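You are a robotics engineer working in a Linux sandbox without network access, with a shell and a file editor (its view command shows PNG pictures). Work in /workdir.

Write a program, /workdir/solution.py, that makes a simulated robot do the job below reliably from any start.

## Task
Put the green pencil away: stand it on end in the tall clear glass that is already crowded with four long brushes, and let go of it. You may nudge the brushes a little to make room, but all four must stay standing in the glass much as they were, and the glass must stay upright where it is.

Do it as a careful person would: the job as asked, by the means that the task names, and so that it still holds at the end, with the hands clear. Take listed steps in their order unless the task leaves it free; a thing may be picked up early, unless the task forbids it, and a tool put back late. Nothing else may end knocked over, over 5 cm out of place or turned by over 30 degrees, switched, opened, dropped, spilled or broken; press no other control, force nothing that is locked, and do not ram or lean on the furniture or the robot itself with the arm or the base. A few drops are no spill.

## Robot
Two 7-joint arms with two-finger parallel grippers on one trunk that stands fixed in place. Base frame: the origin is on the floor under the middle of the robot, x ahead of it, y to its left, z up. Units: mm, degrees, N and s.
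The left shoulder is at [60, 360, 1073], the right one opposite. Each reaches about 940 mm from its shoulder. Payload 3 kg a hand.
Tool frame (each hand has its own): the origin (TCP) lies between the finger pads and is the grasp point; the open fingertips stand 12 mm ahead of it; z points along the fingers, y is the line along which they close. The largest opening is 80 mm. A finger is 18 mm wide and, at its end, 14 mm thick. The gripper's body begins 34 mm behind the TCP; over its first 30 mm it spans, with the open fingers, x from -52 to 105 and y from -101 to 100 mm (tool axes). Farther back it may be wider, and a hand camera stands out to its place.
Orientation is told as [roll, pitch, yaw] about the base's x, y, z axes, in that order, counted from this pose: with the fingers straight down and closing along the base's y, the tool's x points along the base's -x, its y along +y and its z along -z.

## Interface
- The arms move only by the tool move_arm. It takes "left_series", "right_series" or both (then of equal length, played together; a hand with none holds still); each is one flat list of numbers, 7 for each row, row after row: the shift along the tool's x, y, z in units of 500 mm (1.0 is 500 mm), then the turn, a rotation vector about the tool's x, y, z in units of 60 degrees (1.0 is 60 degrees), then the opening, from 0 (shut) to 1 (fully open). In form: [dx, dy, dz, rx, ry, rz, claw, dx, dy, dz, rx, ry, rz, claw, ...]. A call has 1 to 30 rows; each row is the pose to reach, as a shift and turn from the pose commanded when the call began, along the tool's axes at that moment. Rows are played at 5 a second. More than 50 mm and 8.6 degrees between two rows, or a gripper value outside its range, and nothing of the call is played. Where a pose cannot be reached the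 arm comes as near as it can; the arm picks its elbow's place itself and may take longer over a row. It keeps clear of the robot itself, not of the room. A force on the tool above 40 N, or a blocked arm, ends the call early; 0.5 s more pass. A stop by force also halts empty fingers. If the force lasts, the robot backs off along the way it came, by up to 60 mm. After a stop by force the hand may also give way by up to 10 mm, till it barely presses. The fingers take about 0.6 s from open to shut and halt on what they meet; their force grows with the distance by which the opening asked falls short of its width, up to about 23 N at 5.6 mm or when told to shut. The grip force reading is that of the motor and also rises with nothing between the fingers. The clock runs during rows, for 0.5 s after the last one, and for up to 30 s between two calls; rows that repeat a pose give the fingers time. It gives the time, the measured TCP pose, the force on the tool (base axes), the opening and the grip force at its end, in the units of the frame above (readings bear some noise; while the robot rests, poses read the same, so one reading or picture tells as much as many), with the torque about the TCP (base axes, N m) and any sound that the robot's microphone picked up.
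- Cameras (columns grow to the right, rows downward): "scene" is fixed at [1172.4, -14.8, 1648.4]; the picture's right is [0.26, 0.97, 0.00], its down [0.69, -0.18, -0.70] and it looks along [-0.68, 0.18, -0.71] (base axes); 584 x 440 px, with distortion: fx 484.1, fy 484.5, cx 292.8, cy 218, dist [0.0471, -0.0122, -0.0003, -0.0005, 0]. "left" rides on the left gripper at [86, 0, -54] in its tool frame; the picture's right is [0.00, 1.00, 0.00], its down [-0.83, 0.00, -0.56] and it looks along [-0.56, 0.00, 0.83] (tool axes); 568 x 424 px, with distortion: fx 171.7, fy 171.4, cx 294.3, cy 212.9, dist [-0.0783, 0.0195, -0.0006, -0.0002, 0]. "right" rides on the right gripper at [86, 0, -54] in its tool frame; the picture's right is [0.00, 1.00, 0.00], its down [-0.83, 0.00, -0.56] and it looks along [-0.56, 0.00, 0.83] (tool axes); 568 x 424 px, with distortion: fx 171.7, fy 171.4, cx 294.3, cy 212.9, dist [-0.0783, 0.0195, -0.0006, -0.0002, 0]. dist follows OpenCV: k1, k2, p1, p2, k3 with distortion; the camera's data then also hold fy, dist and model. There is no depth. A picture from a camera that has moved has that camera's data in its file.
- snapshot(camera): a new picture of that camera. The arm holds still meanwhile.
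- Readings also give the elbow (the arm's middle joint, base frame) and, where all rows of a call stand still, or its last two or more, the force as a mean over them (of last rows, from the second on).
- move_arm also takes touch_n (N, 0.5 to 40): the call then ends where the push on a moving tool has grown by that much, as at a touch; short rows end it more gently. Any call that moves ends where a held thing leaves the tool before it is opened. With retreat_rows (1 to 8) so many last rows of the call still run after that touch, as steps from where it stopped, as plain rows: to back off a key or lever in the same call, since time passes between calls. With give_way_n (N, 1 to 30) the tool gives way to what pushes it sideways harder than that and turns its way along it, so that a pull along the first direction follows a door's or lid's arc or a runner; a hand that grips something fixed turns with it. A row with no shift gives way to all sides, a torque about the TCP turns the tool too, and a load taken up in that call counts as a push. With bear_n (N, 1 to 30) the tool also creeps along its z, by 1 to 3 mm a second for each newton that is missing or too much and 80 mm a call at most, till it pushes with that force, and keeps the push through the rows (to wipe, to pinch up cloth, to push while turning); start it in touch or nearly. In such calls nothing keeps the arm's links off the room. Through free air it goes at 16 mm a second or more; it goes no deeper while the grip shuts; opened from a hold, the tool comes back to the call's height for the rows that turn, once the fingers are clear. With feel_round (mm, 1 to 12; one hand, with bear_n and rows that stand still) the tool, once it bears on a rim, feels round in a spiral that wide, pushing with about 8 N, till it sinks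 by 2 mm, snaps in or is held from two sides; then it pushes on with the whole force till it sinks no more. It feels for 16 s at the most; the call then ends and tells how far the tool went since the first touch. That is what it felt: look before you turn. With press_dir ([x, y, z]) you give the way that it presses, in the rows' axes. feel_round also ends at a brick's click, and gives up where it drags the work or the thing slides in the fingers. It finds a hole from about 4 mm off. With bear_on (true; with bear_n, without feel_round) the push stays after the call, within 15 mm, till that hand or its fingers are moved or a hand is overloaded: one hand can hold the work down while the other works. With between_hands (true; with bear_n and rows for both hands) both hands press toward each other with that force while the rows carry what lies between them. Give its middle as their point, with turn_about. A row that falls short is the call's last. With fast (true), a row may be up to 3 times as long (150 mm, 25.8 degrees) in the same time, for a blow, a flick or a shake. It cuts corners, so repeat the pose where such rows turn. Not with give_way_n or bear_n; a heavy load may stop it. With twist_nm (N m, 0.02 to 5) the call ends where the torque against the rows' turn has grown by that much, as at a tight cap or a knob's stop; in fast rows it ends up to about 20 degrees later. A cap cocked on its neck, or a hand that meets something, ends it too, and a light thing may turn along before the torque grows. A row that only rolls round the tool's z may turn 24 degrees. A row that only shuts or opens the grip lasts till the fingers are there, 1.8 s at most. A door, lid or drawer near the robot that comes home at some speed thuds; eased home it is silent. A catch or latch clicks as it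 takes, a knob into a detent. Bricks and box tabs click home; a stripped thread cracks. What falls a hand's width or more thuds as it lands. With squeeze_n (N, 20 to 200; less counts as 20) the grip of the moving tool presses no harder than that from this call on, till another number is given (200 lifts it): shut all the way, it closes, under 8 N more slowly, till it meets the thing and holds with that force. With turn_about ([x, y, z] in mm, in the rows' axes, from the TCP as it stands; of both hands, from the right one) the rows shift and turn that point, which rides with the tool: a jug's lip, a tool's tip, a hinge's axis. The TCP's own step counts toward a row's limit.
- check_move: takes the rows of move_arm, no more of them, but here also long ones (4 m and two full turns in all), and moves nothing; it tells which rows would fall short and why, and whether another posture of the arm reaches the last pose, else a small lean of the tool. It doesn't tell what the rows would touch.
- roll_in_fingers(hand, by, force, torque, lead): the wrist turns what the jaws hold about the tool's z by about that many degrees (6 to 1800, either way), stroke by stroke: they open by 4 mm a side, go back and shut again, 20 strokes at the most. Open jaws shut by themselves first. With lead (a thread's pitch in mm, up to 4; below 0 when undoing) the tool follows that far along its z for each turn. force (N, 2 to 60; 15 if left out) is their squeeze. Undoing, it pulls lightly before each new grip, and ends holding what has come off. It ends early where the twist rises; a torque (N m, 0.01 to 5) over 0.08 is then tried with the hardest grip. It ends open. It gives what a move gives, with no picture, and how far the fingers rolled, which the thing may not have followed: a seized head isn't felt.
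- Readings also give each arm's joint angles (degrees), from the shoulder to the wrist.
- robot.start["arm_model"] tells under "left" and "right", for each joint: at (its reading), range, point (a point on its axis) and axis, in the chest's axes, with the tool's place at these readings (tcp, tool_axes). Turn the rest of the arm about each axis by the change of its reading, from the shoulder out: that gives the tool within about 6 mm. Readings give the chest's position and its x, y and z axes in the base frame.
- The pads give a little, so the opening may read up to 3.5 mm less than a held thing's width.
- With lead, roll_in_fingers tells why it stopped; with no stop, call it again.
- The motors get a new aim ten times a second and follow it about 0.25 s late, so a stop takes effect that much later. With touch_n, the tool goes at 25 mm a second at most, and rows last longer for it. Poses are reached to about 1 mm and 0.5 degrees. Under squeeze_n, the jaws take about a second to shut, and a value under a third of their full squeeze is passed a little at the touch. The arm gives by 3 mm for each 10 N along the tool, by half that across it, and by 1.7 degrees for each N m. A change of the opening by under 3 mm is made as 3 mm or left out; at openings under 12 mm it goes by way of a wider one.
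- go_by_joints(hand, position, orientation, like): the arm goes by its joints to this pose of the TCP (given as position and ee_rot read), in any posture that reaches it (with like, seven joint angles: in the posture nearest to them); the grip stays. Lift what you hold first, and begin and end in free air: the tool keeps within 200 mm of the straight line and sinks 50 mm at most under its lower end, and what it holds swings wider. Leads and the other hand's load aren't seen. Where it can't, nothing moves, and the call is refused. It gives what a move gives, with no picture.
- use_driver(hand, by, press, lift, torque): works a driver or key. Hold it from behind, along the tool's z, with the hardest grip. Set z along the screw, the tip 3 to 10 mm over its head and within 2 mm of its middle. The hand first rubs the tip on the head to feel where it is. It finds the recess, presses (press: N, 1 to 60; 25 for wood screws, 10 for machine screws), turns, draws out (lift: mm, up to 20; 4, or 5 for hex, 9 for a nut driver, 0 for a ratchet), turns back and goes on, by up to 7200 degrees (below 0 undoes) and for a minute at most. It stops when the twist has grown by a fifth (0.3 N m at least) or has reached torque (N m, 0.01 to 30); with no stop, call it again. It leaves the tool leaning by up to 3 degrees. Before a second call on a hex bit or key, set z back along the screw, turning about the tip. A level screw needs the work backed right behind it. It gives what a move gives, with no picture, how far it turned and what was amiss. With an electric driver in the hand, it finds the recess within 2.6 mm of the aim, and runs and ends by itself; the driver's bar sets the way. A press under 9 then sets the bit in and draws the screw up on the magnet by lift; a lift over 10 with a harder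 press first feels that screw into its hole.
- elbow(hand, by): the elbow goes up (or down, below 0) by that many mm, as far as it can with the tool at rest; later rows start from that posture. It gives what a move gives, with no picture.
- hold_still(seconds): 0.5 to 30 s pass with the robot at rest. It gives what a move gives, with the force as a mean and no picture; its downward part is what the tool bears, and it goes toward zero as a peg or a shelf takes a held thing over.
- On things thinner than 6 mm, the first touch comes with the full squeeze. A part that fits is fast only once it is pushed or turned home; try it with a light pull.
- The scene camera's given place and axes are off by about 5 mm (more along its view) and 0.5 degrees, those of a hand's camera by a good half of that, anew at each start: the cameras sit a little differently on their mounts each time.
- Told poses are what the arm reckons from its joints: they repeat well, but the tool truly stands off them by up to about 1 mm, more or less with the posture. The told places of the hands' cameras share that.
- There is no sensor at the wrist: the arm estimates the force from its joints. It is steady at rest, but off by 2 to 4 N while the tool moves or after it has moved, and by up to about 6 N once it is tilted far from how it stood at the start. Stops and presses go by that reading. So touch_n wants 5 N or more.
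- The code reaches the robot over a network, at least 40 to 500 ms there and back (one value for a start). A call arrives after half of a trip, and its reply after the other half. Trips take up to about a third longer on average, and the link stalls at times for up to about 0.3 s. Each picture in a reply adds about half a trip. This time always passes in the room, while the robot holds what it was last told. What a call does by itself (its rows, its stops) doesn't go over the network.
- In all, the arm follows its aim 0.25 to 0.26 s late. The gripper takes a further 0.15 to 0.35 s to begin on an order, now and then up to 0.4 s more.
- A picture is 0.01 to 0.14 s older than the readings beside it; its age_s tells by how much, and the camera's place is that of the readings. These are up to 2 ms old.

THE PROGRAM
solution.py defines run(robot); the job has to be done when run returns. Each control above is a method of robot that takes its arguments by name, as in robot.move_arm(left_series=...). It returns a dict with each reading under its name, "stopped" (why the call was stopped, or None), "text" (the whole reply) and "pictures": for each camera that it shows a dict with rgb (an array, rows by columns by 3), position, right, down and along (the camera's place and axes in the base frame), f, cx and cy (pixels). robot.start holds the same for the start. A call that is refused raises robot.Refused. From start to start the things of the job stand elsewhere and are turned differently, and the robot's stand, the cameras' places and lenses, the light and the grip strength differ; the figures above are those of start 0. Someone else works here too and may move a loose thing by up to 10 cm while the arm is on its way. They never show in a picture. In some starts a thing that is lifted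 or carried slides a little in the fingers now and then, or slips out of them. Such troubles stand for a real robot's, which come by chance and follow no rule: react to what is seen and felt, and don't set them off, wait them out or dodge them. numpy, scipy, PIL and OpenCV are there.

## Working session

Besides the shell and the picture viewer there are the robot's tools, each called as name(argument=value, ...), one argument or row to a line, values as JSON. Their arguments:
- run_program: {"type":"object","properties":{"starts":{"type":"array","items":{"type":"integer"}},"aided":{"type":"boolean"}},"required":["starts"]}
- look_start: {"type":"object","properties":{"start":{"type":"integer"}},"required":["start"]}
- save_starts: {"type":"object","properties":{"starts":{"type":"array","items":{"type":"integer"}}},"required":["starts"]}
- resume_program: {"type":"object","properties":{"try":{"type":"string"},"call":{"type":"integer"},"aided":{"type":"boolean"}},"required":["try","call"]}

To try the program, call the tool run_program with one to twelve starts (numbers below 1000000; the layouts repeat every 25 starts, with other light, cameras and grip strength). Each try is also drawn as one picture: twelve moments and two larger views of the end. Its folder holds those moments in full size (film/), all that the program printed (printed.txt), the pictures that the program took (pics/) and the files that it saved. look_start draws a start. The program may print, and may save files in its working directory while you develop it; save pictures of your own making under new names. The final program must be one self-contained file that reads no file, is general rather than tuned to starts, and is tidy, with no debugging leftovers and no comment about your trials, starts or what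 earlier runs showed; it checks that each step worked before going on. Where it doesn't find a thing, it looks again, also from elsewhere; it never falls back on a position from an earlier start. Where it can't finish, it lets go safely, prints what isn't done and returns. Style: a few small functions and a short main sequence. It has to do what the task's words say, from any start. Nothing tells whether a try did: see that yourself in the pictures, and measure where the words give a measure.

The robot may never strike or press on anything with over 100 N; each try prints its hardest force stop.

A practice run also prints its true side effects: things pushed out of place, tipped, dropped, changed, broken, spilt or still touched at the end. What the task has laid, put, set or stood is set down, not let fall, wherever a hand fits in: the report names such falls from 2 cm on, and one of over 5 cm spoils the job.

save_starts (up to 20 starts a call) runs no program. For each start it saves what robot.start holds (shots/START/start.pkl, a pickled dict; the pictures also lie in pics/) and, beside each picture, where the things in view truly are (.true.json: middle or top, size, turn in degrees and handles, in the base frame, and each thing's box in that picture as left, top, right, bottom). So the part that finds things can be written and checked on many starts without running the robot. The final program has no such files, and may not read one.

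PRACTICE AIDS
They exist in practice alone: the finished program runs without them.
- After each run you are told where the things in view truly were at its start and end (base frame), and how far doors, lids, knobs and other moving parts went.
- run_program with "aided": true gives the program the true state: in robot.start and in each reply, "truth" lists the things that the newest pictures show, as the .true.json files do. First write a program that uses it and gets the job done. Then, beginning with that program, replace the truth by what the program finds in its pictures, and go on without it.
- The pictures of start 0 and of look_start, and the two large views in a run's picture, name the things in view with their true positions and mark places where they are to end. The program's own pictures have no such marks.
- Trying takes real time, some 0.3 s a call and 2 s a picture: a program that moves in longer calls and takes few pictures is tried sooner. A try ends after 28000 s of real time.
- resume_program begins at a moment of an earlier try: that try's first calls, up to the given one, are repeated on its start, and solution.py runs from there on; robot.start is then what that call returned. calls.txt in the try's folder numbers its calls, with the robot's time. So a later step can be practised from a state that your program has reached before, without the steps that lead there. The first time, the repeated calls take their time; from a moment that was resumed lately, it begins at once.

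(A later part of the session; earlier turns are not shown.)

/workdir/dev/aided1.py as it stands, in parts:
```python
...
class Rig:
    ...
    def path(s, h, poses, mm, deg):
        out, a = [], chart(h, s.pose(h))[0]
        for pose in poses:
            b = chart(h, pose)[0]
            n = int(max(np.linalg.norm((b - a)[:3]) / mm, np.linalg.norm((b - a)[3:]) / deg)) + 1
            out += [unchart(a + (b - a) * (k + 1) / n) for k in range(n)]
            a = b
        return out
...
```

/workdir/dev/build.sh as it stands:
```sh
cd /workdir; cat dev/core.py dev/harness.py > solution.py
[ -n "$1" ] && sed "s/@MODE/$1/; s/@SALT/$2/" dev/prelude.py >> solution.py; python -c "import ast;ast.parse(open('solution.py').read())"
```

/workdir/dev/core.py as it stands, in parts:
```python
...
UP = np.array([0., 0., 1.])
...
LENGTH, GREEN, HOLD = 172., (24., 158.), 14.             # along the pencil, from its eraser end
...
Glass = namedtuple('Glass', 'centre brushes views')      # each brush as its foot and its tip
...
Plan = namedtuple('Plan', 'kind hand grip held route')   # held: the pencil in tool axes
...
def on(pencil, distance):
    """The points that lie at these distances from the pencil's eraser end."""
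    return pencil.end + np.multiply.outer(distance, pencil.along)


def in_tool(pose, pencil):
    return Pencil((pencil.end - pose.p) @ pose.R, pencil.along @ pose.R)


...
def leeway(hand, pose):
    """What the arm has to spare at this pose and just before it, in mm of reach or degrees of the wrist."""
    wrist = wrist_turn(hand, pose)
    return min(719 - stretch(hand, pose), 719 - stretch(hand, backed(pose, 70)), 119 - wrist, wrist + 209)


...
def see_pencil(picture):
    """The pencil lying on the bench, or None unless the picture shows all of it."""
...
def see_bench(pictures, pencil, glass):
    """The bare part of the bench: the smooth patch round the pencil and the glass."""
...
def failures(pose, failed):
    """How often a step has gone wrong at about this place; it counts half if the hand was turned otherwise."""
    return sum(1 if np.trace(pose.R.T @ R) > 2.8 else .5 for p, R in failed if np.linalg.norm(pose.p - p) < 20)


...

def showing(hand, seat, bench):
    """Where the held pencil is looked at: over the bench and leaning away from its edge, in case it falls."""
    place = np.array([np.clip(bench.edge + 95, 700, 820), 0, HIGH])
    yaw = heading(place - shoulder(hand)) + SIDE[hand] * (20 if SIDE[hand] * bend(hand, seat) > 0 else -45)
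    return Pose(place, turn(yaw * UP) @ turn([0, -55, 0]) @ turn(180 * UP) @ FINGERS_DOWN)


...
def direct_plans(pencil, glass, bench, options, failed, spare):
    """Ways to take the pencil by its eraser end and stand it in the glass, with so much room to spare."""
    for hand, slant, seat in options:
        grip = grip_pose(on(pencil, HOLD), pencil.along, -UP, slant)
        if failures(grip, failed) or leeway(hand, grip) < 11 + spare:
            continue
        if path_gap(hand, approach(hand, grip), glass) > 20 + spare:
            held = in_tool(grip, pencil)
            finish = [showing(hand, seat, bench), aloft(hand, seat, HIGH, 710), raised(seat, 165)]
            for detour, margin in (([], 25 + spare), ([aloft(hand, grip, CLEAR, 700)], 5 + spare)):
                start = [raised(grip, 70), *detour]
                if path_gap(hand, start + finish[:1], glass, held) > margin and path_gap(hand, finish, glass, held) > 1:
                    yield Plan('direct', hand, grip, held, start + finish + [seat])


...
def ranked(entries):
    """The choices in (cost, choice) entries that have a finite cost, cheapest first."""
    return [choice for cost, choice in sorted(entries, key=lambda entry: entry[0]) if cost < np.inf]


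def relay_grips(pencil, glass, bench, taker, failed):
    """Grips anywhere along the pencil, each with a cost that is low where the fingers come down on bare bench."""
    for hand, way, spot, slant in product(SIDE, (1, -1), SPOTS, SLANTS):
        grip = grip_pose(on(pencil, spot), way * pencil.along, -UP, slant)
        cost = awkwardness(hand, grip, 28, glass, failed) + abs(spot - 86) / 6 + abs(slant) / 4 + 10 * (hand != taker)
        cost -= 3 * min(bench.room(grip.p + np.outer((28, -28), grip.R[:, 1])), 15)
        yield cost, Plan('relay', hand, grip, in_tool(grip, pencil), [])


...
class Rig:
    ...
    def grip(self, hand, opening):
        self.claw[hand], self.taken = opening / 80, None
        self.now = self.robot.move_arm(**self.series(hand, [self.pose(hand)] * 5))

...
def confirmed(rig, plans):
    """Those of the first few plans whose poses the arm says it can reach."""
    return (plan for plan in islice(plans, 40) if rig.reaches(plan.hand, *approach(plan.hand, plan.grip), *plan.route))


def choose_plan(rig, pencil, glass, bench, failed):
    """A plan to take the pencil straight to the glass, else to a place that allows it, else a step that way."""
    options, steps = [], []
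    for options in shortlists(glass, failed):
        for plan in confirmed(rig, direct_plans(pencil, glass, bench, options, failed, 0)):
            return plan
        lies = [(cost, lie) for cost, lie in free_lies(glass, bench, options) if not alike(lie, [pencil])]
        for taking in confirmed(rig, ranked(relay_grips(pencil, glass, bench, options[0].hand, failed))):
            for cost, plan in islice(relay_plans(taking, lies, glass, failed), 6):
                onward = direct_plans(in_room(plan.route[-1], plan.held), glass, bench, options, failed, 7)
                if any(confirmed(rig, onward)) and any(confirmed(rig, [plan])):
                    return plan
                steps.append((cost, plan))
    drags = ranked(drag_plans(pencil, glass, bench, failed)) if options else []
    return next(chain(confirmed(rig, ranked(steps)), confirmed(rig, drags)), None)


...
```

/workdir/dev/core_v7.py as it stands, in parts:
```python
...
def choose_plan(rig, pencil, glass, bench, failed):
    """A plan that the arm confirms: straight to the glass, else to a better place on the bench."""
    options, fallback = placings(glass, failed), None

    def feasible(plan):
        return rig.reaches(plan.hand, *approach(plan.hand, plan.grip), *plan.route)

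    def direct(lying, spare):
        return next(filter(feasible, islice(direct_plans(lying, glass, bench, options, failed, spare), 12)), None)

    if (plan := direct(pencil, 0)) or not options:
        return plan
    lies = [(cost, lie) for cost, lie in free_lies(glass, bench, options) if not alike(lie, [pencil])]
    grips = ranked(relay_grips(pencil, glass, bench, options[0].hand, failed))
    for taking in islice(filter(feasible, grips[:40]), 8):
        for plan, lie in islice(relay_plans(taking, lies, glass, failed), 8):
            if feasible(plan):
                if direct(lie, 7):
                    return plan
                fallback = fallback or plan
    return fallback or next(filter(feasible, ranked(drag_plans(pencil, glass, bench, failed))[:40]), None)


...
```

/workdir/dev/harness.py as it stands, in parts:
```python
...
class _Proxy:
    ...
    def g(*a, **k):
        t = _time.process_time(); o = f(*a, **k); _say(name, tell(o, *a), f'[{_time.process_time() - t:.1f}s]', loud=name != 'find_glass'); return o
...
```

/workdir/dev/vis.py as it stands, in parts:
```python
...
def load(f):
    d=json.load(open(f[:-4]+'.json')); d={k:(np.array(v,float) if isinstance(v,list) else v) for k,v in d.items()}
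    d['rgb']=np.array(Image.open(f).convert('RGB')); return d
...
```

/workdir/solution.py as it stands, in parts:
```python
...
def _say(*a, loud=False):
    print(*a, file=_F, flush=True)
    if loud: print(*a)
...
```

```bash
cd /workdir && for s in 41 66; do echo == $s; grep -v "^  check" runs/031_start$s/trace.txt | grep -n -A8 -m1 choose_plan | cut -c1-330; done; echo; grep "^  check" runs/031_start41/trace.txt | cut -c1-200 | sed 's/[0-9.]\+/N/g' | sort | uniq -c | sort -rn | head; python - <<'E'
import pickle
L=pickle.load(open('/workdir/runs/031_start41/log.pkl','rb'))
for l in L[:8]:
    print(l['cam'],[(t['name'],t['centre']) for t in l['truth'] if 'brush' not in t['name']][:8])
E
sed -n 60,110p runs/029_start22/calls.txt | tr '\n' ';'
```

```text
== 41
12:choose_plan DIRECT right slant 10 at [ 797. -224.] n6 to [879. -20.] way -30 checks 41 [6.8s]
13-reach_down right [ 768.2 -240.9 1129.3] err [-0.1  0.2 -0.7] [  6  32   1  65  10  82 -86] F [-1.7, -1.6, 0.2] open 28.6 t 49.9  
14-reach_down right [ 798.3 -224.4  830.9] err [ 0.8 -0.4 -0.5] [  8  53   1  74  12  53 -91] F [-0.4, -1.9, 1.6] open 28.6 t 62.6  
15-lower right [ 798.5 -224.3  825.3] err [ 1.  -0.3 19.9] [  8  53   1  74  12  52 -91] F [-0.9, -1.3, 0.8] open 28.6 t 64.2  stopped in row 5 (right hand): the force on the tool changed by as much as was asked; the commanded pose now lies on the row's line, as far along as the tool got
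16-rise right [ 788.4 -238.6 1129.7] err [-0.6 -0.5 -0.3] [  6  38   2  56   9  86 -85] F [-0.1, -1.0, -0.6] open 28.6 t 66.5  
17-rest right [ 499.8 -420.1 1170.1] [  0 -21  -7 126  -2  75 -41] dt 2.8  t: 69.3 | left_position: [500.1, 420.0, 1170.1] | left_ee_rot: [-0.2, -0.1, -35.0] | left_contact_force: [0.0, -0.3, -1.0] | left_wrist_torque: [0.05, 0.05, -
18-views_around right [ 723.4 -105.7 1128.6] err [-0.3  0.  -1.4] [16 31  7 67 -4 83 92] F [-1.0, -2.3, 0.5] open 80.1 t 73.3  
19-views_around right [ 723.8 -105.2 1130.7] err [0.1 0.5 0.7] [  6  32  23  66 -12  84 -24] F [0.3, -0.8, 0.3] open 80.1 t 77.8  
20-views_around right [ 724.3 -106.6 1129.6] err [ 0.6 -0.9 -0.4] [  -6   36   42   66  -23   85 -139] F [-1.2, -0.6, 0.1] open 80.1 t 82.2  
== 66
12:choose_plan RELAY right slant 22 at [ 797. -230.] n7 to [770.  95.] way 45 checks 31 [5.9s]
13-reach_down right [ 778.6 -259.6 1129.2] err [ 0.6 -0.1 -0.8] [  3  33  -2  64  23  83 -93] F [-1.0, -3.2, 0.4] open 28.2 t 53.2  
14-reach_down right [ 798.  -231.3  832.8] err [ 0.9 -0.8  0.3] [   6   53    0   75   27   54 -102] F [-1.8, -1.5, 1.7] open 28.2 t 66.1  
15-lower right [ 798.3 -231.6  825.9] err [ 1.2 -1.1 19.4] [   5   53    1   75   27   53 -102] F [-0.8, -2.6, 0.7] open 28.2 t 67.9  stopped in row 5 (right hand): the force on the tool changed by as much as was asked; the commanded pose now lies on the row's line, as far along as the tool got
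16-rise right [ 799.1 -257.8 1129. ] err [ 0.6  0.1 -1. ] [  1  39   2  55  21  86 -91] F [-0.3, -1.6, -0.6] open 28.2 t 70.4  
17-rest right [ 499.9 -420.1 1170.2] [  0 -21  -7 126  -3  75 -40] dt 3.0  t: 73.4 | left_position: [500.2, 420.1, 1169.9] | left_ee_rot: [0.0, 0.1, -35.0] | left_contact_force: [-0.8, 0.4, 0.6] | left_wrist_torque: [0.07, -0.09, 0.0
18-views_around right [ 726.4 -107.1 1129.4] err [-0.3  0.4 -0.6] [16 32  7 65 -4 84 92] F [-1.5, -2.8, -0.9] open 79.7 t 77.5  
19-views_around right [ 727.2 -108.2 1129.4] err [ 0.5 -0.7 -0.6] [  6  32  23  66 -12  83 -25] F [-0.9, -0.4, -1.6] open 79.7 t 82.2  
20-views_around right [ 726.6 -107.7 1130.6] err [-0.1 -0.2  0.6] [  -5   37   41   65  -23   86 -139] F [-0.7, -1.3, 0.4] open 79.7 t 87.0  

    119   check N every row is in reach
scene [('pencil', [795.0, -154.0, 804.0]), ('tall glass', [891.0, -44.0, 875.0])]
right [('pencil', [795.0, -154.0, 804.0]), ('tall glass', [891.0, -44.0, 875.0]), ('eraser', [759.0, -250.0, 806.0])]
right [('pencil', [795.0, -154.0, 804.0]), ('tall glass', [891.0, -44.0, 875.0]), ('eraser', [759.0, -250.0, 806.0])]
right [('pencil', [795.0, -154.0, 804.0]), ('tall glass', [891.0, -44.0, 875.0]), ('eraser', [759.0, -250.0, 806.0])]
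right [('pencil', [795.0, -154.0, 804.0]), ('tall glass', [891.0, -44.0, 875.0]), ('eraser', [759.0, -250.0, 806.0])]
right [('pencil', [795.0, -154.0, 804.0]), ('tall glass', [891.0, -44.0, 875.0]), ('eraser', [759.0, -250.0, 806.0])]
right [('pencil', [795.0, -154.0, 804.0]), ('tall glass', [891.0, -44.0, 875.0]), ('eraser', [759.0, -250.0, 806.0])]
scene [('pencil', [795.0, -154.0, 804.0]), ('tall glass', [891.0, -44.0, 875.0])]
60 150.2 s snapshot;61 154.3 s move_arm;62 154.4 s snapshot;63 156.9 s move_arm;64 156.9 s snapshot;65 161.1 s move_arm;66 161.2 s snapshot;67 165.4 s move_arm;68 165.4 s snapshot;69 170.9 s go_by_joints;70 171.8 s check_move;71 174.8 s move_arm;72 187.7 s move_arm;73 189.4 s move_arm;74 191.7 s move_arm;75 195.4 s go_by_joints;76 195.4 s snapshot;77 199.2 s move_arm;78 199.3 s snapshot;79 203.5 s move_arm;80 203.5 s snapshot;81 207.7 s move_arm;82 207.8 s snapshot;83 210.3 s move_arm;84 210.3 s snapshot;85 214.5 s move_arm;86 214.6 s snapshot;87 218.8 s move_arm;88 219.0 s snapshot;89 224.5 s go_by_joints;90 226.1 s check_move;91 226.2 s check_move;92 226.3 s check_move;93 230.0 s move_arm;94 243.1 s move_arm;95 245.4 s move_arm;96 247.4 s move_arm;97 248.5 s move_arm;98 249.7 s move_arm;99 252.1 s move_arm;100 254.1 s move_arm;101 256.5 s move_arm;102 259.3 s go_by_joints;103 259.3 s snapshot;104 263.1 s move_arm;105 263.2 s snapshot;106 267.4 s move_arm;107 267.4 s snapshot;108 271.6 s move_arm;109 271.7 s snapshot;110 274.0 s move_arm;
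```

View /workdir/runs/031_start41/film.png

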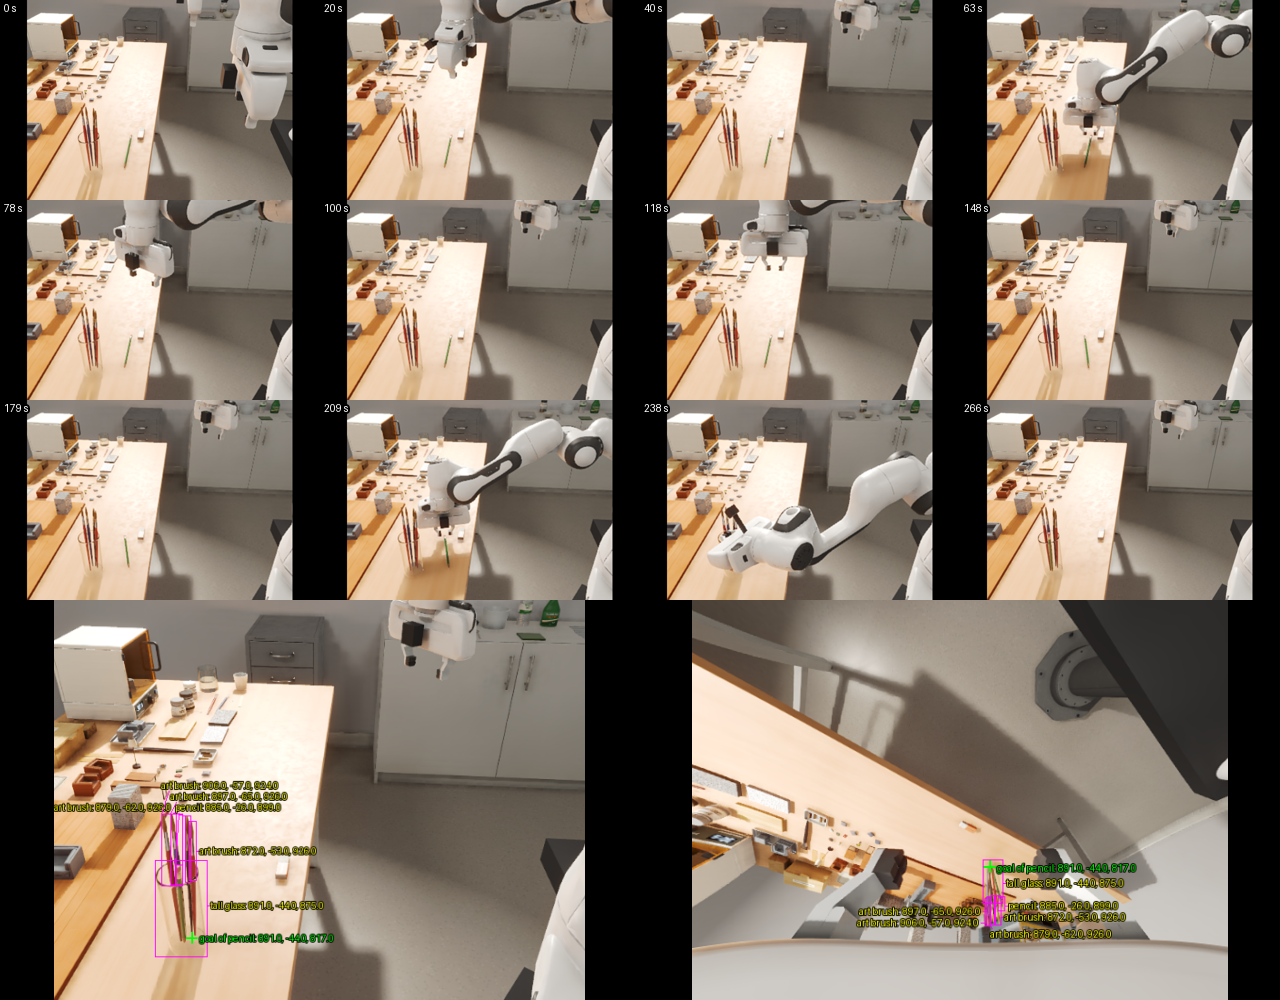

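```bash
cd /workdir && cat > dev/fingers.py <<'E'
import sys,glob,pickle; sys.path.insert(0,'dev')
from cover2 import *
np.set_printoptions(suppress=True,precision=0,linewidth=200)
def job(f):
    L=pickle.load(open(f,'rb')); out=[]
    for i in range(len(L)-6):
        if L[i]['cam']=='scene' and all('find_glass' in l['name'] for l in L[i+1:i+4]) and all('find_pencil' in l['name'] for l in L[i+4:i+7]):
            T={t['name']:t for l in L[i:i+7] for t in l['truth'] or []}
            if 'pencil' not in T or 'tall glass' not in T or T['pencil']['centre'][2]>810: continue
            ps=list(filter(None,[see_pencil(l['pic']) for l in L[i+4:i+7]]))
            if not ps: continue
            p=ps[0]; g=Glass(np.array([*T['tall glass']['centre'][:2],0.]),None,None)
            b=see_bench([l['pic'] for l in L[i:i+7]],p,g); side=np.cross(UP,p.along)
            q=on(p,HOLD)+np.outer((28,-28),side)
            er=np.linalg.norm(q[:,:2]-T['eraser']['centre'][:2],axis=1).min() if 'eraser' in T else 999
            out.append((round(b.room(q)),round(er),round(np.linalg.norm(q[:,:2]-g.centre[:2],axis=1).min()),round(q[:,0].min()-b.edge),f.split('/')[1],i))
    return out
with Pool(2) as P: R=sum(P.map(job,sorted(glob.glob('runs/02[0-8]*/log.pkl')+glob.glob('runs/03*/log.pkl')),1),[])
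print(len(R),'room, eraser distance, glass distance, from edge')
for r in sorted(R):
    if r[0]<11 or r[1]<50: print(r)
E
time python dev/fingers.py
```

```text
109 room, eraser distance, glass distance, from edge
(0, 13, 541, 69, '020_start25', 7)
(0, 14, 542, 69, '020_start25', 17)
(0, 27, 192, 56, '030_start16', 0)
(0, 28, 190, 52, '031_start66', 0)
(0, 28, 190, 52, '031_start66', 7)
(0, 28, 190, 54, '031_start41', 0)
(0, 28, 191, 53, '031_start41', 7)
(0, 28, 192, 56, '031_start16', 0)
(0, 78, 535, 2, '020_start25', 0)
(0, 80, 530, 0, '028_start125', 0)
(0, 137, 366, -6, '025_start86', 35)
(0, 139, 143, 276, '024_start80', 7)
(0, 156, 141, -32, '025_start84', 21)
(0, 159, 101, -10, '025_start84', 14)
(0, 168, 63, 15, '025_start84', 7)
(0, 188, 305, -5, '028_start111', 21)
(0, 192, 302, -2, '020_start36', 7)
(0, 193, 292, 5, '028_start111', 14)
(0, 233, 69, 132, '026_start105', 0)
(0, 237, 74, 129, '024_start80', 0)
(0, 277, 34, 76, '020_start62', 7)
(0, 277, 35, 76, '023_start62', 0)
(0, 285, 39, 72, '023_start62', 13)
(0, 341, 94, 70, '023_start62', 26)
(0, 355, 126, -5, '020_start37', 0)
(0, 356, 128, -7, '028_start112', 0)
(0, 358, 128, -5, '020_start62', 0)
(0, 358, 129, -6, '021_start62', 0)
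(0, 362, 80, -2, '025_start89', 7)
(0, 417, 135, -35, '025_start89', 27)
(5, 47, 266, 154, '028_start114', 7)
(5, 83, 580, 7, '028_start125', 7)
(10, 96, 185, 7, '028_start109', 14)
(10, 100, 180, 6, '028_start109', 21)
(15, 43, 175, 76, '031_start41', 14)
real	1m34.156s
user	2m35.539s
sys	0m2.543s
```

```bash
cd /workdir && python - <<'E'
s=open('dev/core.py').read()
def rep(a,b):
    global s
    assert s.count(a)==1,a
    s=s.replace(a,b)
rep('''def showing(hand, seat, bench):''','''def finger_room(grip, bench):
    """How far from other things on the bench the opened fingers come down."""
    fingers = grip.p + np.outer((28, -28), grip.R[:, 1])
    return bench.room(np.maximum(fingers, (bench.edge + 15, -np.inf, 0)))


def showing(hand, seat, bench):''')
rep("""        if failures(grip, failed) or leeway(hand, grip) < 11 + spare:
""","""        if failures(grip, failed) or leeway(hand, grip) < 11 + spare or not finger_room(grip, bench):
""")
rep("""        cost -= 3 * min(bench.room(grip.p + np.outer((28, -28), grip.R[:, 1])), 15)
        yield cost, Plan('relay', hand, grip, in_tool(grip, pencil), [])
""","""        yield cost - 3 * min(finger_room(grip, bench), 15), Plan('relay', hand, grip, in_tool(grip, pencil), [])
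""")
rep("""        for taking in confirmed(rig, ranked(relay_grips(pencil, glass, bench, options[0].hand, failed))):
""","""        grips = ranked(relay_grips(pencil, glass, bench, options[0].hand, failed))
        for rank, taking in enumerate(confirmed(rig, grips)):
""")
rep("steps.append((cost, plan))","steps.append((cost + rank, plan))")
open('dev/core.py','w').write(s)
E
awk 'length>120' dev/core.py; cp dev/core.py dev/core_v8.py; sh dev/build.sh; cat >> solution.py <<'E'

_sl = shortlists
def shortlists(glass, failed):
    t = list(_sl(glass, failed))
    c = {id(None): 0}
    _say('tiers', [(o[0].hand, len(o)) for o in t], loud=True)
    return t[::-1]
E
```

```text
(no output)
```

run_program(
  starts=[91,46,48,49,44,55,59,29],
  aided=true,
)

```text
start 91: the program ran to its end; ended at 170 s after 70 calls; force stops 0; side effects: none; picture: runs/032_start91/film.png
truly, at the start (base frame, mm): pencil middle [795.0, -154.0, 804.0], turned 92.0 degrees; tall glass middle [891.0, -44.0, 875.0], turned -173.0 degrees; art brush middle [872.0, -53.0, 926.0], turned -154.0 degrees; art brush middle [879.0, -62.0, 926.0], turned -123.0 degrees; art brush middle [897.0, -65.0, 926.0], turned -75.0 degrees; art brush middle [906.0, -57.0, 924.0], turned -78.0 degrees
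truly, at the end (base frame, mm): pencil middle [882.0, -28.0, 899.0], turned -50.0 degrees; tall glass middle [891.0, -44.0, 875.0], turned -173.0 degrees; art brush middle [872.0, -53.0, 926.0], turned -154.0 degrees; art brush middle [879.0, -62.0, 926.0], turned -123.0 degrees; art brush middle [897.0, -65.0, 926.0], turned -75.0 degrees; art brush middle [906.0, -57.0, 924.0], turned -78.0 degrees
find_pencil [ 794.7 -154.2] 91 err -0.2 0.3 -0.5 [2.2s]
tiers [('left', 6), ('right', 5)]
choose_plan RELAY right slant 12 at [ 795. -154.] n3 to [ 850. -300.] way 75 checks 3 [1.5s]
find_pencil [ 848.8 -300.3] 75 err -1.3 -0.2 -0.3 [2.2s]
tiers [('left', 6), ('right', 5)]
choose_plan DIRECT right slant 10 at [ 830. -370.] n5 to [881. -26.] way -30 checks 1 [1.0s]
see_sag -0.16732898450364597 inhand [-1.1 -0.7 -0. ] sag -0.3 [0.1s]
Done: the pencil stands in the glass, and the brushes are as they were.

start 46: the program ran to its end; ended at 204 s after 72 calls; force stops 0; side effects: none; picture: runs/032_start46/film.png
truly, at the start (base frame, mm): pencil middle [922.0, -112.0, 804.0], turned 15.0 degrees; tall glass middle [894.0, 66.0, 875.0], turned -80.0 degrees; art brush middle [904.0, 47.0, 926.0], turned -62.0 degrees; art brush middle [913.0, 55.0, 926.0], turned -30.0 degrees; art brush middle [915.0, 73.0, 926.0], turned 17.0 degrees; art brush middle [906.0, 82.0, 924.0], turned 14.0 degrees
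truly, at the end (base frame, mm): pencil middle [876.0, 68.0, 899.0], turned 3.0 degrees; tall glass middle [894.0, 66.0, 875.0], turned -80.0 degrees; art brush middle [904.0, 47.0, 926.0], turned -62.0 degrees; art brush middle [913.0, 55.0, 926.0], turned -31.0 degrees; art brush middle [915.0, 73.0, 926.0], turned 17.0 degrees; art brush middle [906.0, 82.0, 924.0], turned 13.0 degrees
find_pencil [ 921.4 -114.2] 15 err -1.1 -2.0 0.1 [2.3s]
tiers [('left', 12), ('right', 6)]
choose_plan DIRECT right slant 10 at [ 852. -133.] n6 to [868.  59.] way -6 checks 1 [0.6s]
Trying again: the fingers did not shut on the pencil
find_pencil [897.8 -49.9] 22 err -2.2 -2.3 -0.4 [4.5s]
tiers [('left', 5), ('right', 9)]
choose_plan DIRECT right slant 10 at [831. -76.] n5 to [866.  65.] way 53 checks 1 [0.9s]
see_sag 4.424802831757153 inhand [-0.7 -0.7  6.5] sag 4.6 [0.1s]
Done: the pencil stands in the glass, and the brushes are as they were.

start 48: the program ran to its end; ended at 118 s after 45 calls; force stops 0; side effects: none; picture: runs/032_start48/film.png
truly, at the start (base frame, mm): pencil middle [798.0, -63.0, 804.0], turned -6.0 degrees; tall glass middle [801.0, 46.0, 875.0], turned -57.0 degrees; art brush middle [817.0, 33.0, 926.0], turned -39.0 degrees; art brush middle [822.0, 43.0, 926.0], turned -7.0 degrees; art brush middle [818.0, 60.0, 926.0], turned 41.0 degrees; art brush middle [806.0, 65.0, 924.0], turned 37.0 degrees
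truly, at the end (base frame, mm): pencil middle [783.0, 41.0, 900.0], turned 2.0 degrees; tall glass middle [801.0, 46.0, 875.0], turned -57.0 degrees; art brush middle [817.0, 33.0, 926.0], turned -39.0 degrees; art brush middle [822.0, 43.0, 926.0], turned -7.0 degrees; art brush middle [818.0, 60.0, 926.0], turned 41.0 degrees; art brush middle [806.0, 65.0, 924.0], turned 37.0 degrees
find_pencil [797.2 -62.4] -5 err -0.8 0.5 0.7 [2.3s]
tiers [('left', 17), ('right', 8)]
choose_plan DIRECT right slant 20 at [726. -56.] n6 to [777.  44.] way -29 checks 1 [1.2s]
see_sag 2.5787468409193854 inhand [1.6 0.  3.3] sag 2.9 [0.1s]
Done: the pencil stands in the glass, and the brushes are as they were.

start 49: the program ran to its end; ended at 185 s after 71 calls; force stops 0; side effects: none; picture: runs/032_start49/film.png
truly, at the start (base frame, mm): pencil middle [821.0, -124.0, 804.0], turned -26.0 degrees; tall glass middle [791.0, 50.0, 875.0], turned -109.0 degrees; art brush middle [791.0, 29.0, 926.0], turned -90.0 degrees; art brush middle [802.0, 31.0, 926.0], turned -59.0 degrees; art brush middle [813.0, 46.0, 926.0], turned -11.0 degrees; art brush middle [809.0, 58.0, 924.0], turned -14.0 degrees
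truly, at the end (base frame, mm): pencil middle [771.0, 50.0, 900.0], turned -21.0 degrees; tall glass middle [791.0, 50.0, 875.0], turned -109.0 degrees; art brush middle [791.0, 29.0, 926.0], turned -90.0 degrees; art brush middle [802.0, 31.0, 926.0], turned -59.0 degrees; art brush middle [813.0, 46.0, 926.0], turned -11.0 degrees; art brush middle [809.0, 58.0, 924.0], turned -14.0 degrees
find_pencil [ 820.5 -122.6] -26 err -1.1 1.0 -0.2 [2.3s]
tiers [('left', 14), ('right', 6)]
choose_plan RELAY right slant 0 at [ 820. -123.] n3 to [ 800. -150.] way 0 checks 3 [1.5s]
find_pencil [ 800.3 -148.3] 60 err 1.6 0.6 -0.1 [2.2s]
tiers [('left', 13), ('right', 6)]
choose_plan DIRECT right slant 0 at [ 764. -211.] n5 to [765.  50.] way -30 checks 1 [0.6s]
see_sag -0.5038721692604474 inhand [0.6 0.8 1.2] sag 1.0 [0.1s]
Done: the pencil stands in the glass, and the brushes are as they were.

start 44: the program ran to its end; ended at 224 s after 135 calls; force stops 0; side effects: none; picture: runs/032_start44/film.png
truly, at the start (base frame, mm): pencil middle [719.0, -295.0, 804.0], turned -135.0 degrees; tall glass middle [738.0, -170.0, 875.0], turned -130.0 degrees; art brush middle [730.0, -189.0, 926.0], turned -111.0 degrees; art brush middle [742.0, -191.0, 926.0], turned -80.0 degrees; art brush middle [757.0, -182.0, 926.0], turned -32.0 degrees; art brush middle [758.0, -169.0, 924.0], turned -35.0 degrees
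truly, at the end (base frame, mm): pencil middle [725.0, -158.0, 899.0], turned -73.0 degrees; tall glass middle [738.0, -170.0, 875.0], turned -130.0 degrees; art brush middle [730.0, -189.0, 926.0], turned -111.0 degrees; art brush middle [742.0, -191.0, 926.0], turned -80.0 degrees; art brush middle [757.0, -182.0, 926.0], turned -32.0 degrees; art brush middle [758.0, -169.0, 924.0], turned -35.0 degrees
find_pencil [ 719.3 -294. ] -135 err -1.0 -0.5 -0.3 [2.3s]
tiers [('right', 16), ('left', 6)]
choose_plan RELAY right slant 12 at [ 719. -294.] n3 to [ 725. -450.] way 90 checks 27 [6.6s]
find_pencil [ 725.4 -450.5] -90 err -1.5 0.4 0.3 [2.2s]
tiers [('right', 16), ('left', 6)]
choose_plan DIRECT right slant 0 at [ 725. -379.] n6 to [ 719. -161.] way -78 checks 41 [7.2s]
see_sag 0.3384491808512259 inhand [-0.9  1.1  1.9] sag 1.4 [0.1s]
Done: the pencil stands in the glass, and the brushes are as they were.

start 55: the program ran to its end; ended at 182 s after 73 calls; force stops 0; side effects: none; picture: runs/032_start55/film.png
truly, at the start (base frame, mm): pencil middle [698.0, 35.0, 804.0], turned 155.0 degrees; tall glass middle [762.0, -93.0, 875.0], turned 46.0 degrees; art brush middle [771.0, -74.0, 926.0], turned 64.0 degrees; art brush middle [760.0, -72.0, 926.0], turned 96.0 degrees; art brush middle [744.0, -80.0, 926.0], turned 144.0 degrees; art brush middle [742.0, -93.0, 924.0], turned 140.0 degrees
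truly, at the end (base frame, mm): pencil middle [757.0, -107.0, 899.0], turned 69.0 degrees; tall glass middle [762.0, -93.0, 875.0], turned 46.0 degrees; art brush middle [771.0, -74.0, 926.0], turned 64.0 degrees; art brush middle [760.0, -72.0, 926.0], turned 96.0 degrees; art brush middle [744.0, -80.0, 926.0], turned 144.0 degrees; art brush middle [742.0, -93.0, 924.0], turned 140.0 degrees
find_pencil [696.1  37.1] 155 err 2.6 -1.1 0.1 [2.3s]
tiers [('right', 9), ('left', 3)]
choose_plan RELAY left slant 0 at [665.  51.] n3 to [650.  16.] way 0 checks 3 [1.9s]
find_pencil [650.4  52.7] -90 err -1.7 0.4 0.2 [2.3s]
tiers [('right', 9), ('left', 3)]
choose_plan DIRECT left slant 10 at [650. 125.] n5 to [ 747. -121.] way 25 checks 1 [1.0s]
see_sag 0.08840299316396306 inhand [-0.1  0.3  0.3] sag 0.2 [0.2s]
Done: the pencil stands in the glass, and the brushes are as they were.

start 59: the program ran to its end; ended at 182 s after 80 calls; force stops 0; side effects: none; picture: runs/032_start59/film.png
truly, at the start (base frame, mm): pencil middle [791.0, -58.0, 804.0], turned -89.0 degrees; tall glass middle [707.0, -29.0, 875.0], turned 51.0 degrees; art brush middle [715.0, -10.0, 926.0], turned 69.0 degrees; art brush middle [703.0, -8.0, 926.0], turned 100.0 degrees; art brush middle [688.0, -17.0, 926.0], turned 148.0 degrees; art brush middle [687.0, -30.0, 924.0], turned 145.0 degrees
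truly, at the end (base frame, mm): pencil middle [707.0, -44.0, 899.0], turned 90.0 degrees; tall glass middle [707.0, -29.0, 875.0], turned 51.0 degrees; art brush middle [715.0, -9.0, 926.0], turned 69.0 degrees; art brush middle [703.0, -8.0, 926.0], turned 100.0 degrees; art brush middle [688.0, -17.0, 926.0], turned 148.0 degrees; art brush middle [687.0, -30.0, 924.0], turned 145.0 degrees
find_pencil [790.9 -57.5] -89 err -0.5 -0.1 0.4 [2.3s]
tiers [('right', 9), ('left', 2)]
choose_plan RELAY left slant -42 at [789.  20.] n3 to [805. 125.] way -75 checks 11 [2.5s]
find_pencil [822.7  49.5] -76 err -0.8 -1.2 -0.6 [2.4s]
tiers [('right', 9), ('left', 3)]
choose_plan DIRECT left slant 10 at [805. 119.] n6 to [706. -59.] way 43 checks 1 [0.6s]
see_sag 0.2163018144409916 inhand [-0.5 -1.3  0.5] sag 0.3 [0.1s]
Done: the pencil stands in the glass, and the brushes are as they were.

start 29: the program ran to its end; ended at 377 s after 154 calls; force stops 0; side effects: none; picture: runs/032_start29/film.png
truly, at the start (base frame, mm): pencil middle [766.0, -39.0, 804.0], turned -124.0 degrees; tall glass middle [772.0, 92.0, 875.0], turned 114.0 degrees; art brush middle [758.0, 108.0, 926.0], turned 133.0 degrees; art brush middle [751.0, 98.0, 926.0], turned 164.0 degrees; art brush middle [753.0, 80.0, 926.0], turned -148.0 degrees; art brush middle [764.0, 74.0, 924.0], turned -151.0 degrees
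truly, at the end (base frame, mm): pencil middle [783.0, 83.0, 899.0], turned 140.0 degrees; tall glass middle [772.0, 92.0, 875.0], turned 114.0 degrees; art brush middle [758.0, 108.0, 926.0], turned 133.0 degrees; art brush middle [751.0, 98.0, 926.0], turned 164.0 degrees; art brush middle [753.0, 80.0, 926.0], turned -148.0 degrees; art brush middle [764.0, 74.0, 924.0], turned -151.0 degrees
find_pencil [766.2 -39.4] -124 err 0.2 0.4 -0.3 [4.5s]
tiers [('left', 6), ('right', 2)]
choose_plan RELAY right slant 12 at [766. -39.] n3 to [ 800. -250.] way 105 checks 3 [0.8s]
find_pencil [ 798.6 -250.8] -75 err 0.7 -0.6 0.3 [4.5s]
tiers [('left', 5), ('right', 6)]
choose_plan DIRECT right slant 10 at [ 780. -181.] n5 to [788.  65.] way 85 checks 1 [0.6s]
Trying again: the pencil has slipped out of the fingers
find_pencil [ 795.7 -245. ] -75 err 0.8 -0.5 -0.0 [4.5s]
tiers [('left', 5), ('right', 6)]
choose_plan DIRECT right slant 10 at [ 777. -175.] n5 to [793.  71.] way 91 checks 1 [0.5s]
Trying again: the pencil has slipped out of the fingers
find_pencil [ 795.  -242.6] -76 err 0.6 -0.2 -0.6 [4.4s]
tiers [('left', 5), ('right', 6)]
choose_plan DIRECT right slant 10 at [ 777. -173.] n5 to [793.  71.] way 91 checks 1 [0.6s]
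see_sag 2.213977751448599 inhand [ 0.2 -0.   3.8] sag 2.9 [0.2s]
Done: the pencil stands in the glass, and the brushes are as they were.
```

```bash
cd /workdir && cp dev/core.py solution.py && diff dev/core_v7.py solution.py
```

```text
358,359c358,359
<     """The best poses for holding the pencil in the glass, leaning away from the brushes."""
<     brushes, tips, found = brush_points(glass, 0, 24), glass.brushes[:, 1], []
---
>     """Poses for holding the pencil in the glass, leaning away from the brushes, each with its cost and kind."""
>     brushes, tips = brush_points(glass, 0, 24), glass.brushes[:, 1]
373,374c373,377
<                     cost += 4 * failures(seat, failed)
<                     found.append((cost, (hand, slant, way // 18), Placing(hand, slant, seat)))
---
>                     yield cost + 4 * failures(seat, failed), (hand, slant, way // 18), Placing(hand, slant, seat)
> 
> 
> def shortlists(glass, failed):
>     """The best placings, one of each kind: first the best of all, then the best of the less suited hand."""
376c379
<     for cost, kind, placing in sorted(found, key=lambda entry: entry[0]):
---
>     for cost, kind, placing in sorted(placings(glass, failed), key=lambda entry: entry[0]):
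378c381,384
<     return [placing for cost, placing in best.values() if cost < min(entry[0] for entry in best.values()) + 3]
---
>     entries = list(best.values())
>     while entries:
>         yield [placing for cost, placing in entries if cost < entries[0][0] + 3]
>         entries = [(cost, placing) for cost, placing in entries if placing.hand != entries[0][1].hand]
384a391,396
> def finger_room(grip, bench):
>     """How far from other things on the bench the opened fingers come down."""
>     fingers = grip.p + np.outer((28, -28), grip.R[:, 1])
>     return bench.room(np.maximum(fingers, (bench.edge + 15, -np.inf, 0)))
> 
> 
401c413
<         if failures(grip, failed) or leeway(hand, grip) < 11 + spare:
---
>         if failures(grip, failed) or leeway(hand, grip) < 11 + spare or not finger_room(grip, bench):
429,430c441
<         cost -= 3 * min(bench.room(grip.p + np.outer((28, -28), grip.R[:, 1])), 15)
<         yield cost, Plan('relay', hand, grip, in_tool(grip, pencil), [])
---
>         yield cost - 3 * min(finger_room(grip, bench), 15), Plan('relay', hand, grip, in_tool(grip, pencil), [])
459c470
<             cost = x / 5
---
>             cost = line_gap(lie, shoulder(options[0].hand)[None]) / 2
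468c479
<     """Ways to lay the pencil down elsewhere, low over the bench or high over the glass, each with the place."""
---
>     """Ways to lay the pencil down elsewhere, low over the bench or high over the glass, each with its cost."""
476c487
<             found += [(cost, False, lay, lie), (cost + 20, True, lay, lie)]
---
>             found += [(cost, False, lay), (cost + 20, True, lay)]
479c490
<         _, high, lay, lie = found[rank - 1]
---
>         cost, high, lay = found[rank - 1]
483c494
<             yield taking._replace(route=route + [lay]), lie
---
>             yield cost, taking._replace(route=route + [lay])
613,618c624,626
< def choose_plan(rig, pencil, glass, bench, failed):
<     """A plan that the arm confirms: straight to the glass, else to a better place on the bench."""
<     options, fallback = placings(glass, failed), None
< 
<     def feasible(plan):
<         return rig.reaches(plan.hand, *approach(plan.hand, plan.grip), *plan.route)
---
> def confirmed(rig, plans):
>     """Those of the first few plans whose poses the arm says it can reach."""
>     return (plan for plan in islice(plans, 40) if rig.reaches(plan.hand, *approach(plan.hand, plan.grip), *plan.route))
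620,621d627
<     def direct(lying, spare):
<         return next(filter(feasible, islice(direct_plans(lying, glass, bench, options, failed, spare), 12)), None)
623,630c629,640
<     if (plan := direct(pencil, 0)) or not options:
<         return plan
<     lies = [(cost, lie) for cost, lie in free_lies(glass, bench, options) if not alike(lie, [pencil])]
<     grips = ranked(relay_grips(pencil, glass, bench, options[0].hand, failed))
<     for taking in islice(filter(feasible, grips[:40]), 8):
<         for plan, lie in islice(relay_plans(taking, lies, glass, failed), 8):
<             if feasible(plan):
<                 if direct(lie, 7):
---
> def choose_plan(rig, pencil, glass, bench, failed):
>     """A plan to take the pencil straight to the glass, else to a place that allows it, else a step that way."""
>     options, steps = [], []
>     for options in shortlists(glass, failed):
>         for plan in confirmed(rig, direct_plans(pencil, glass, bench, options, failed, 0)):
>             return plan
>         lies = [(cost, lie) for cost, lie in free_lies(glass, bench, options) if not alike(lie, [pencil])]
>         grips = ranked(relay_grips(pencil, glass, bench, options[0].hand, failed))
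>         for rank, taking in enumerate(confirmed(rig, grips)):
>             for cost, plan in islice(relay_plans(taking, lies, glass, failed), 6):
>                 onward = direct_plans(in_room(plan.route[-1], plan.held), glass, bench, options, failed, 7)
>                 if any(confirmed(rig, onward)) and any(confirmed(rig, [plan])):
632,633c642,644
<                 fallback = fallback or plan
<     return fallback or next(filter(feasible, ranked(drag_plans(pencil, glass, bench, failed))[:40]), None)
---
>                 steps.append((cost + rank, plan))
>     drags = ranked(drag_plans(pencil, glass, bench, failed)) if options else []
>     return next(chain(confirmed(rig, ranked(steps)), confirmed(rig, drags)), None)
```

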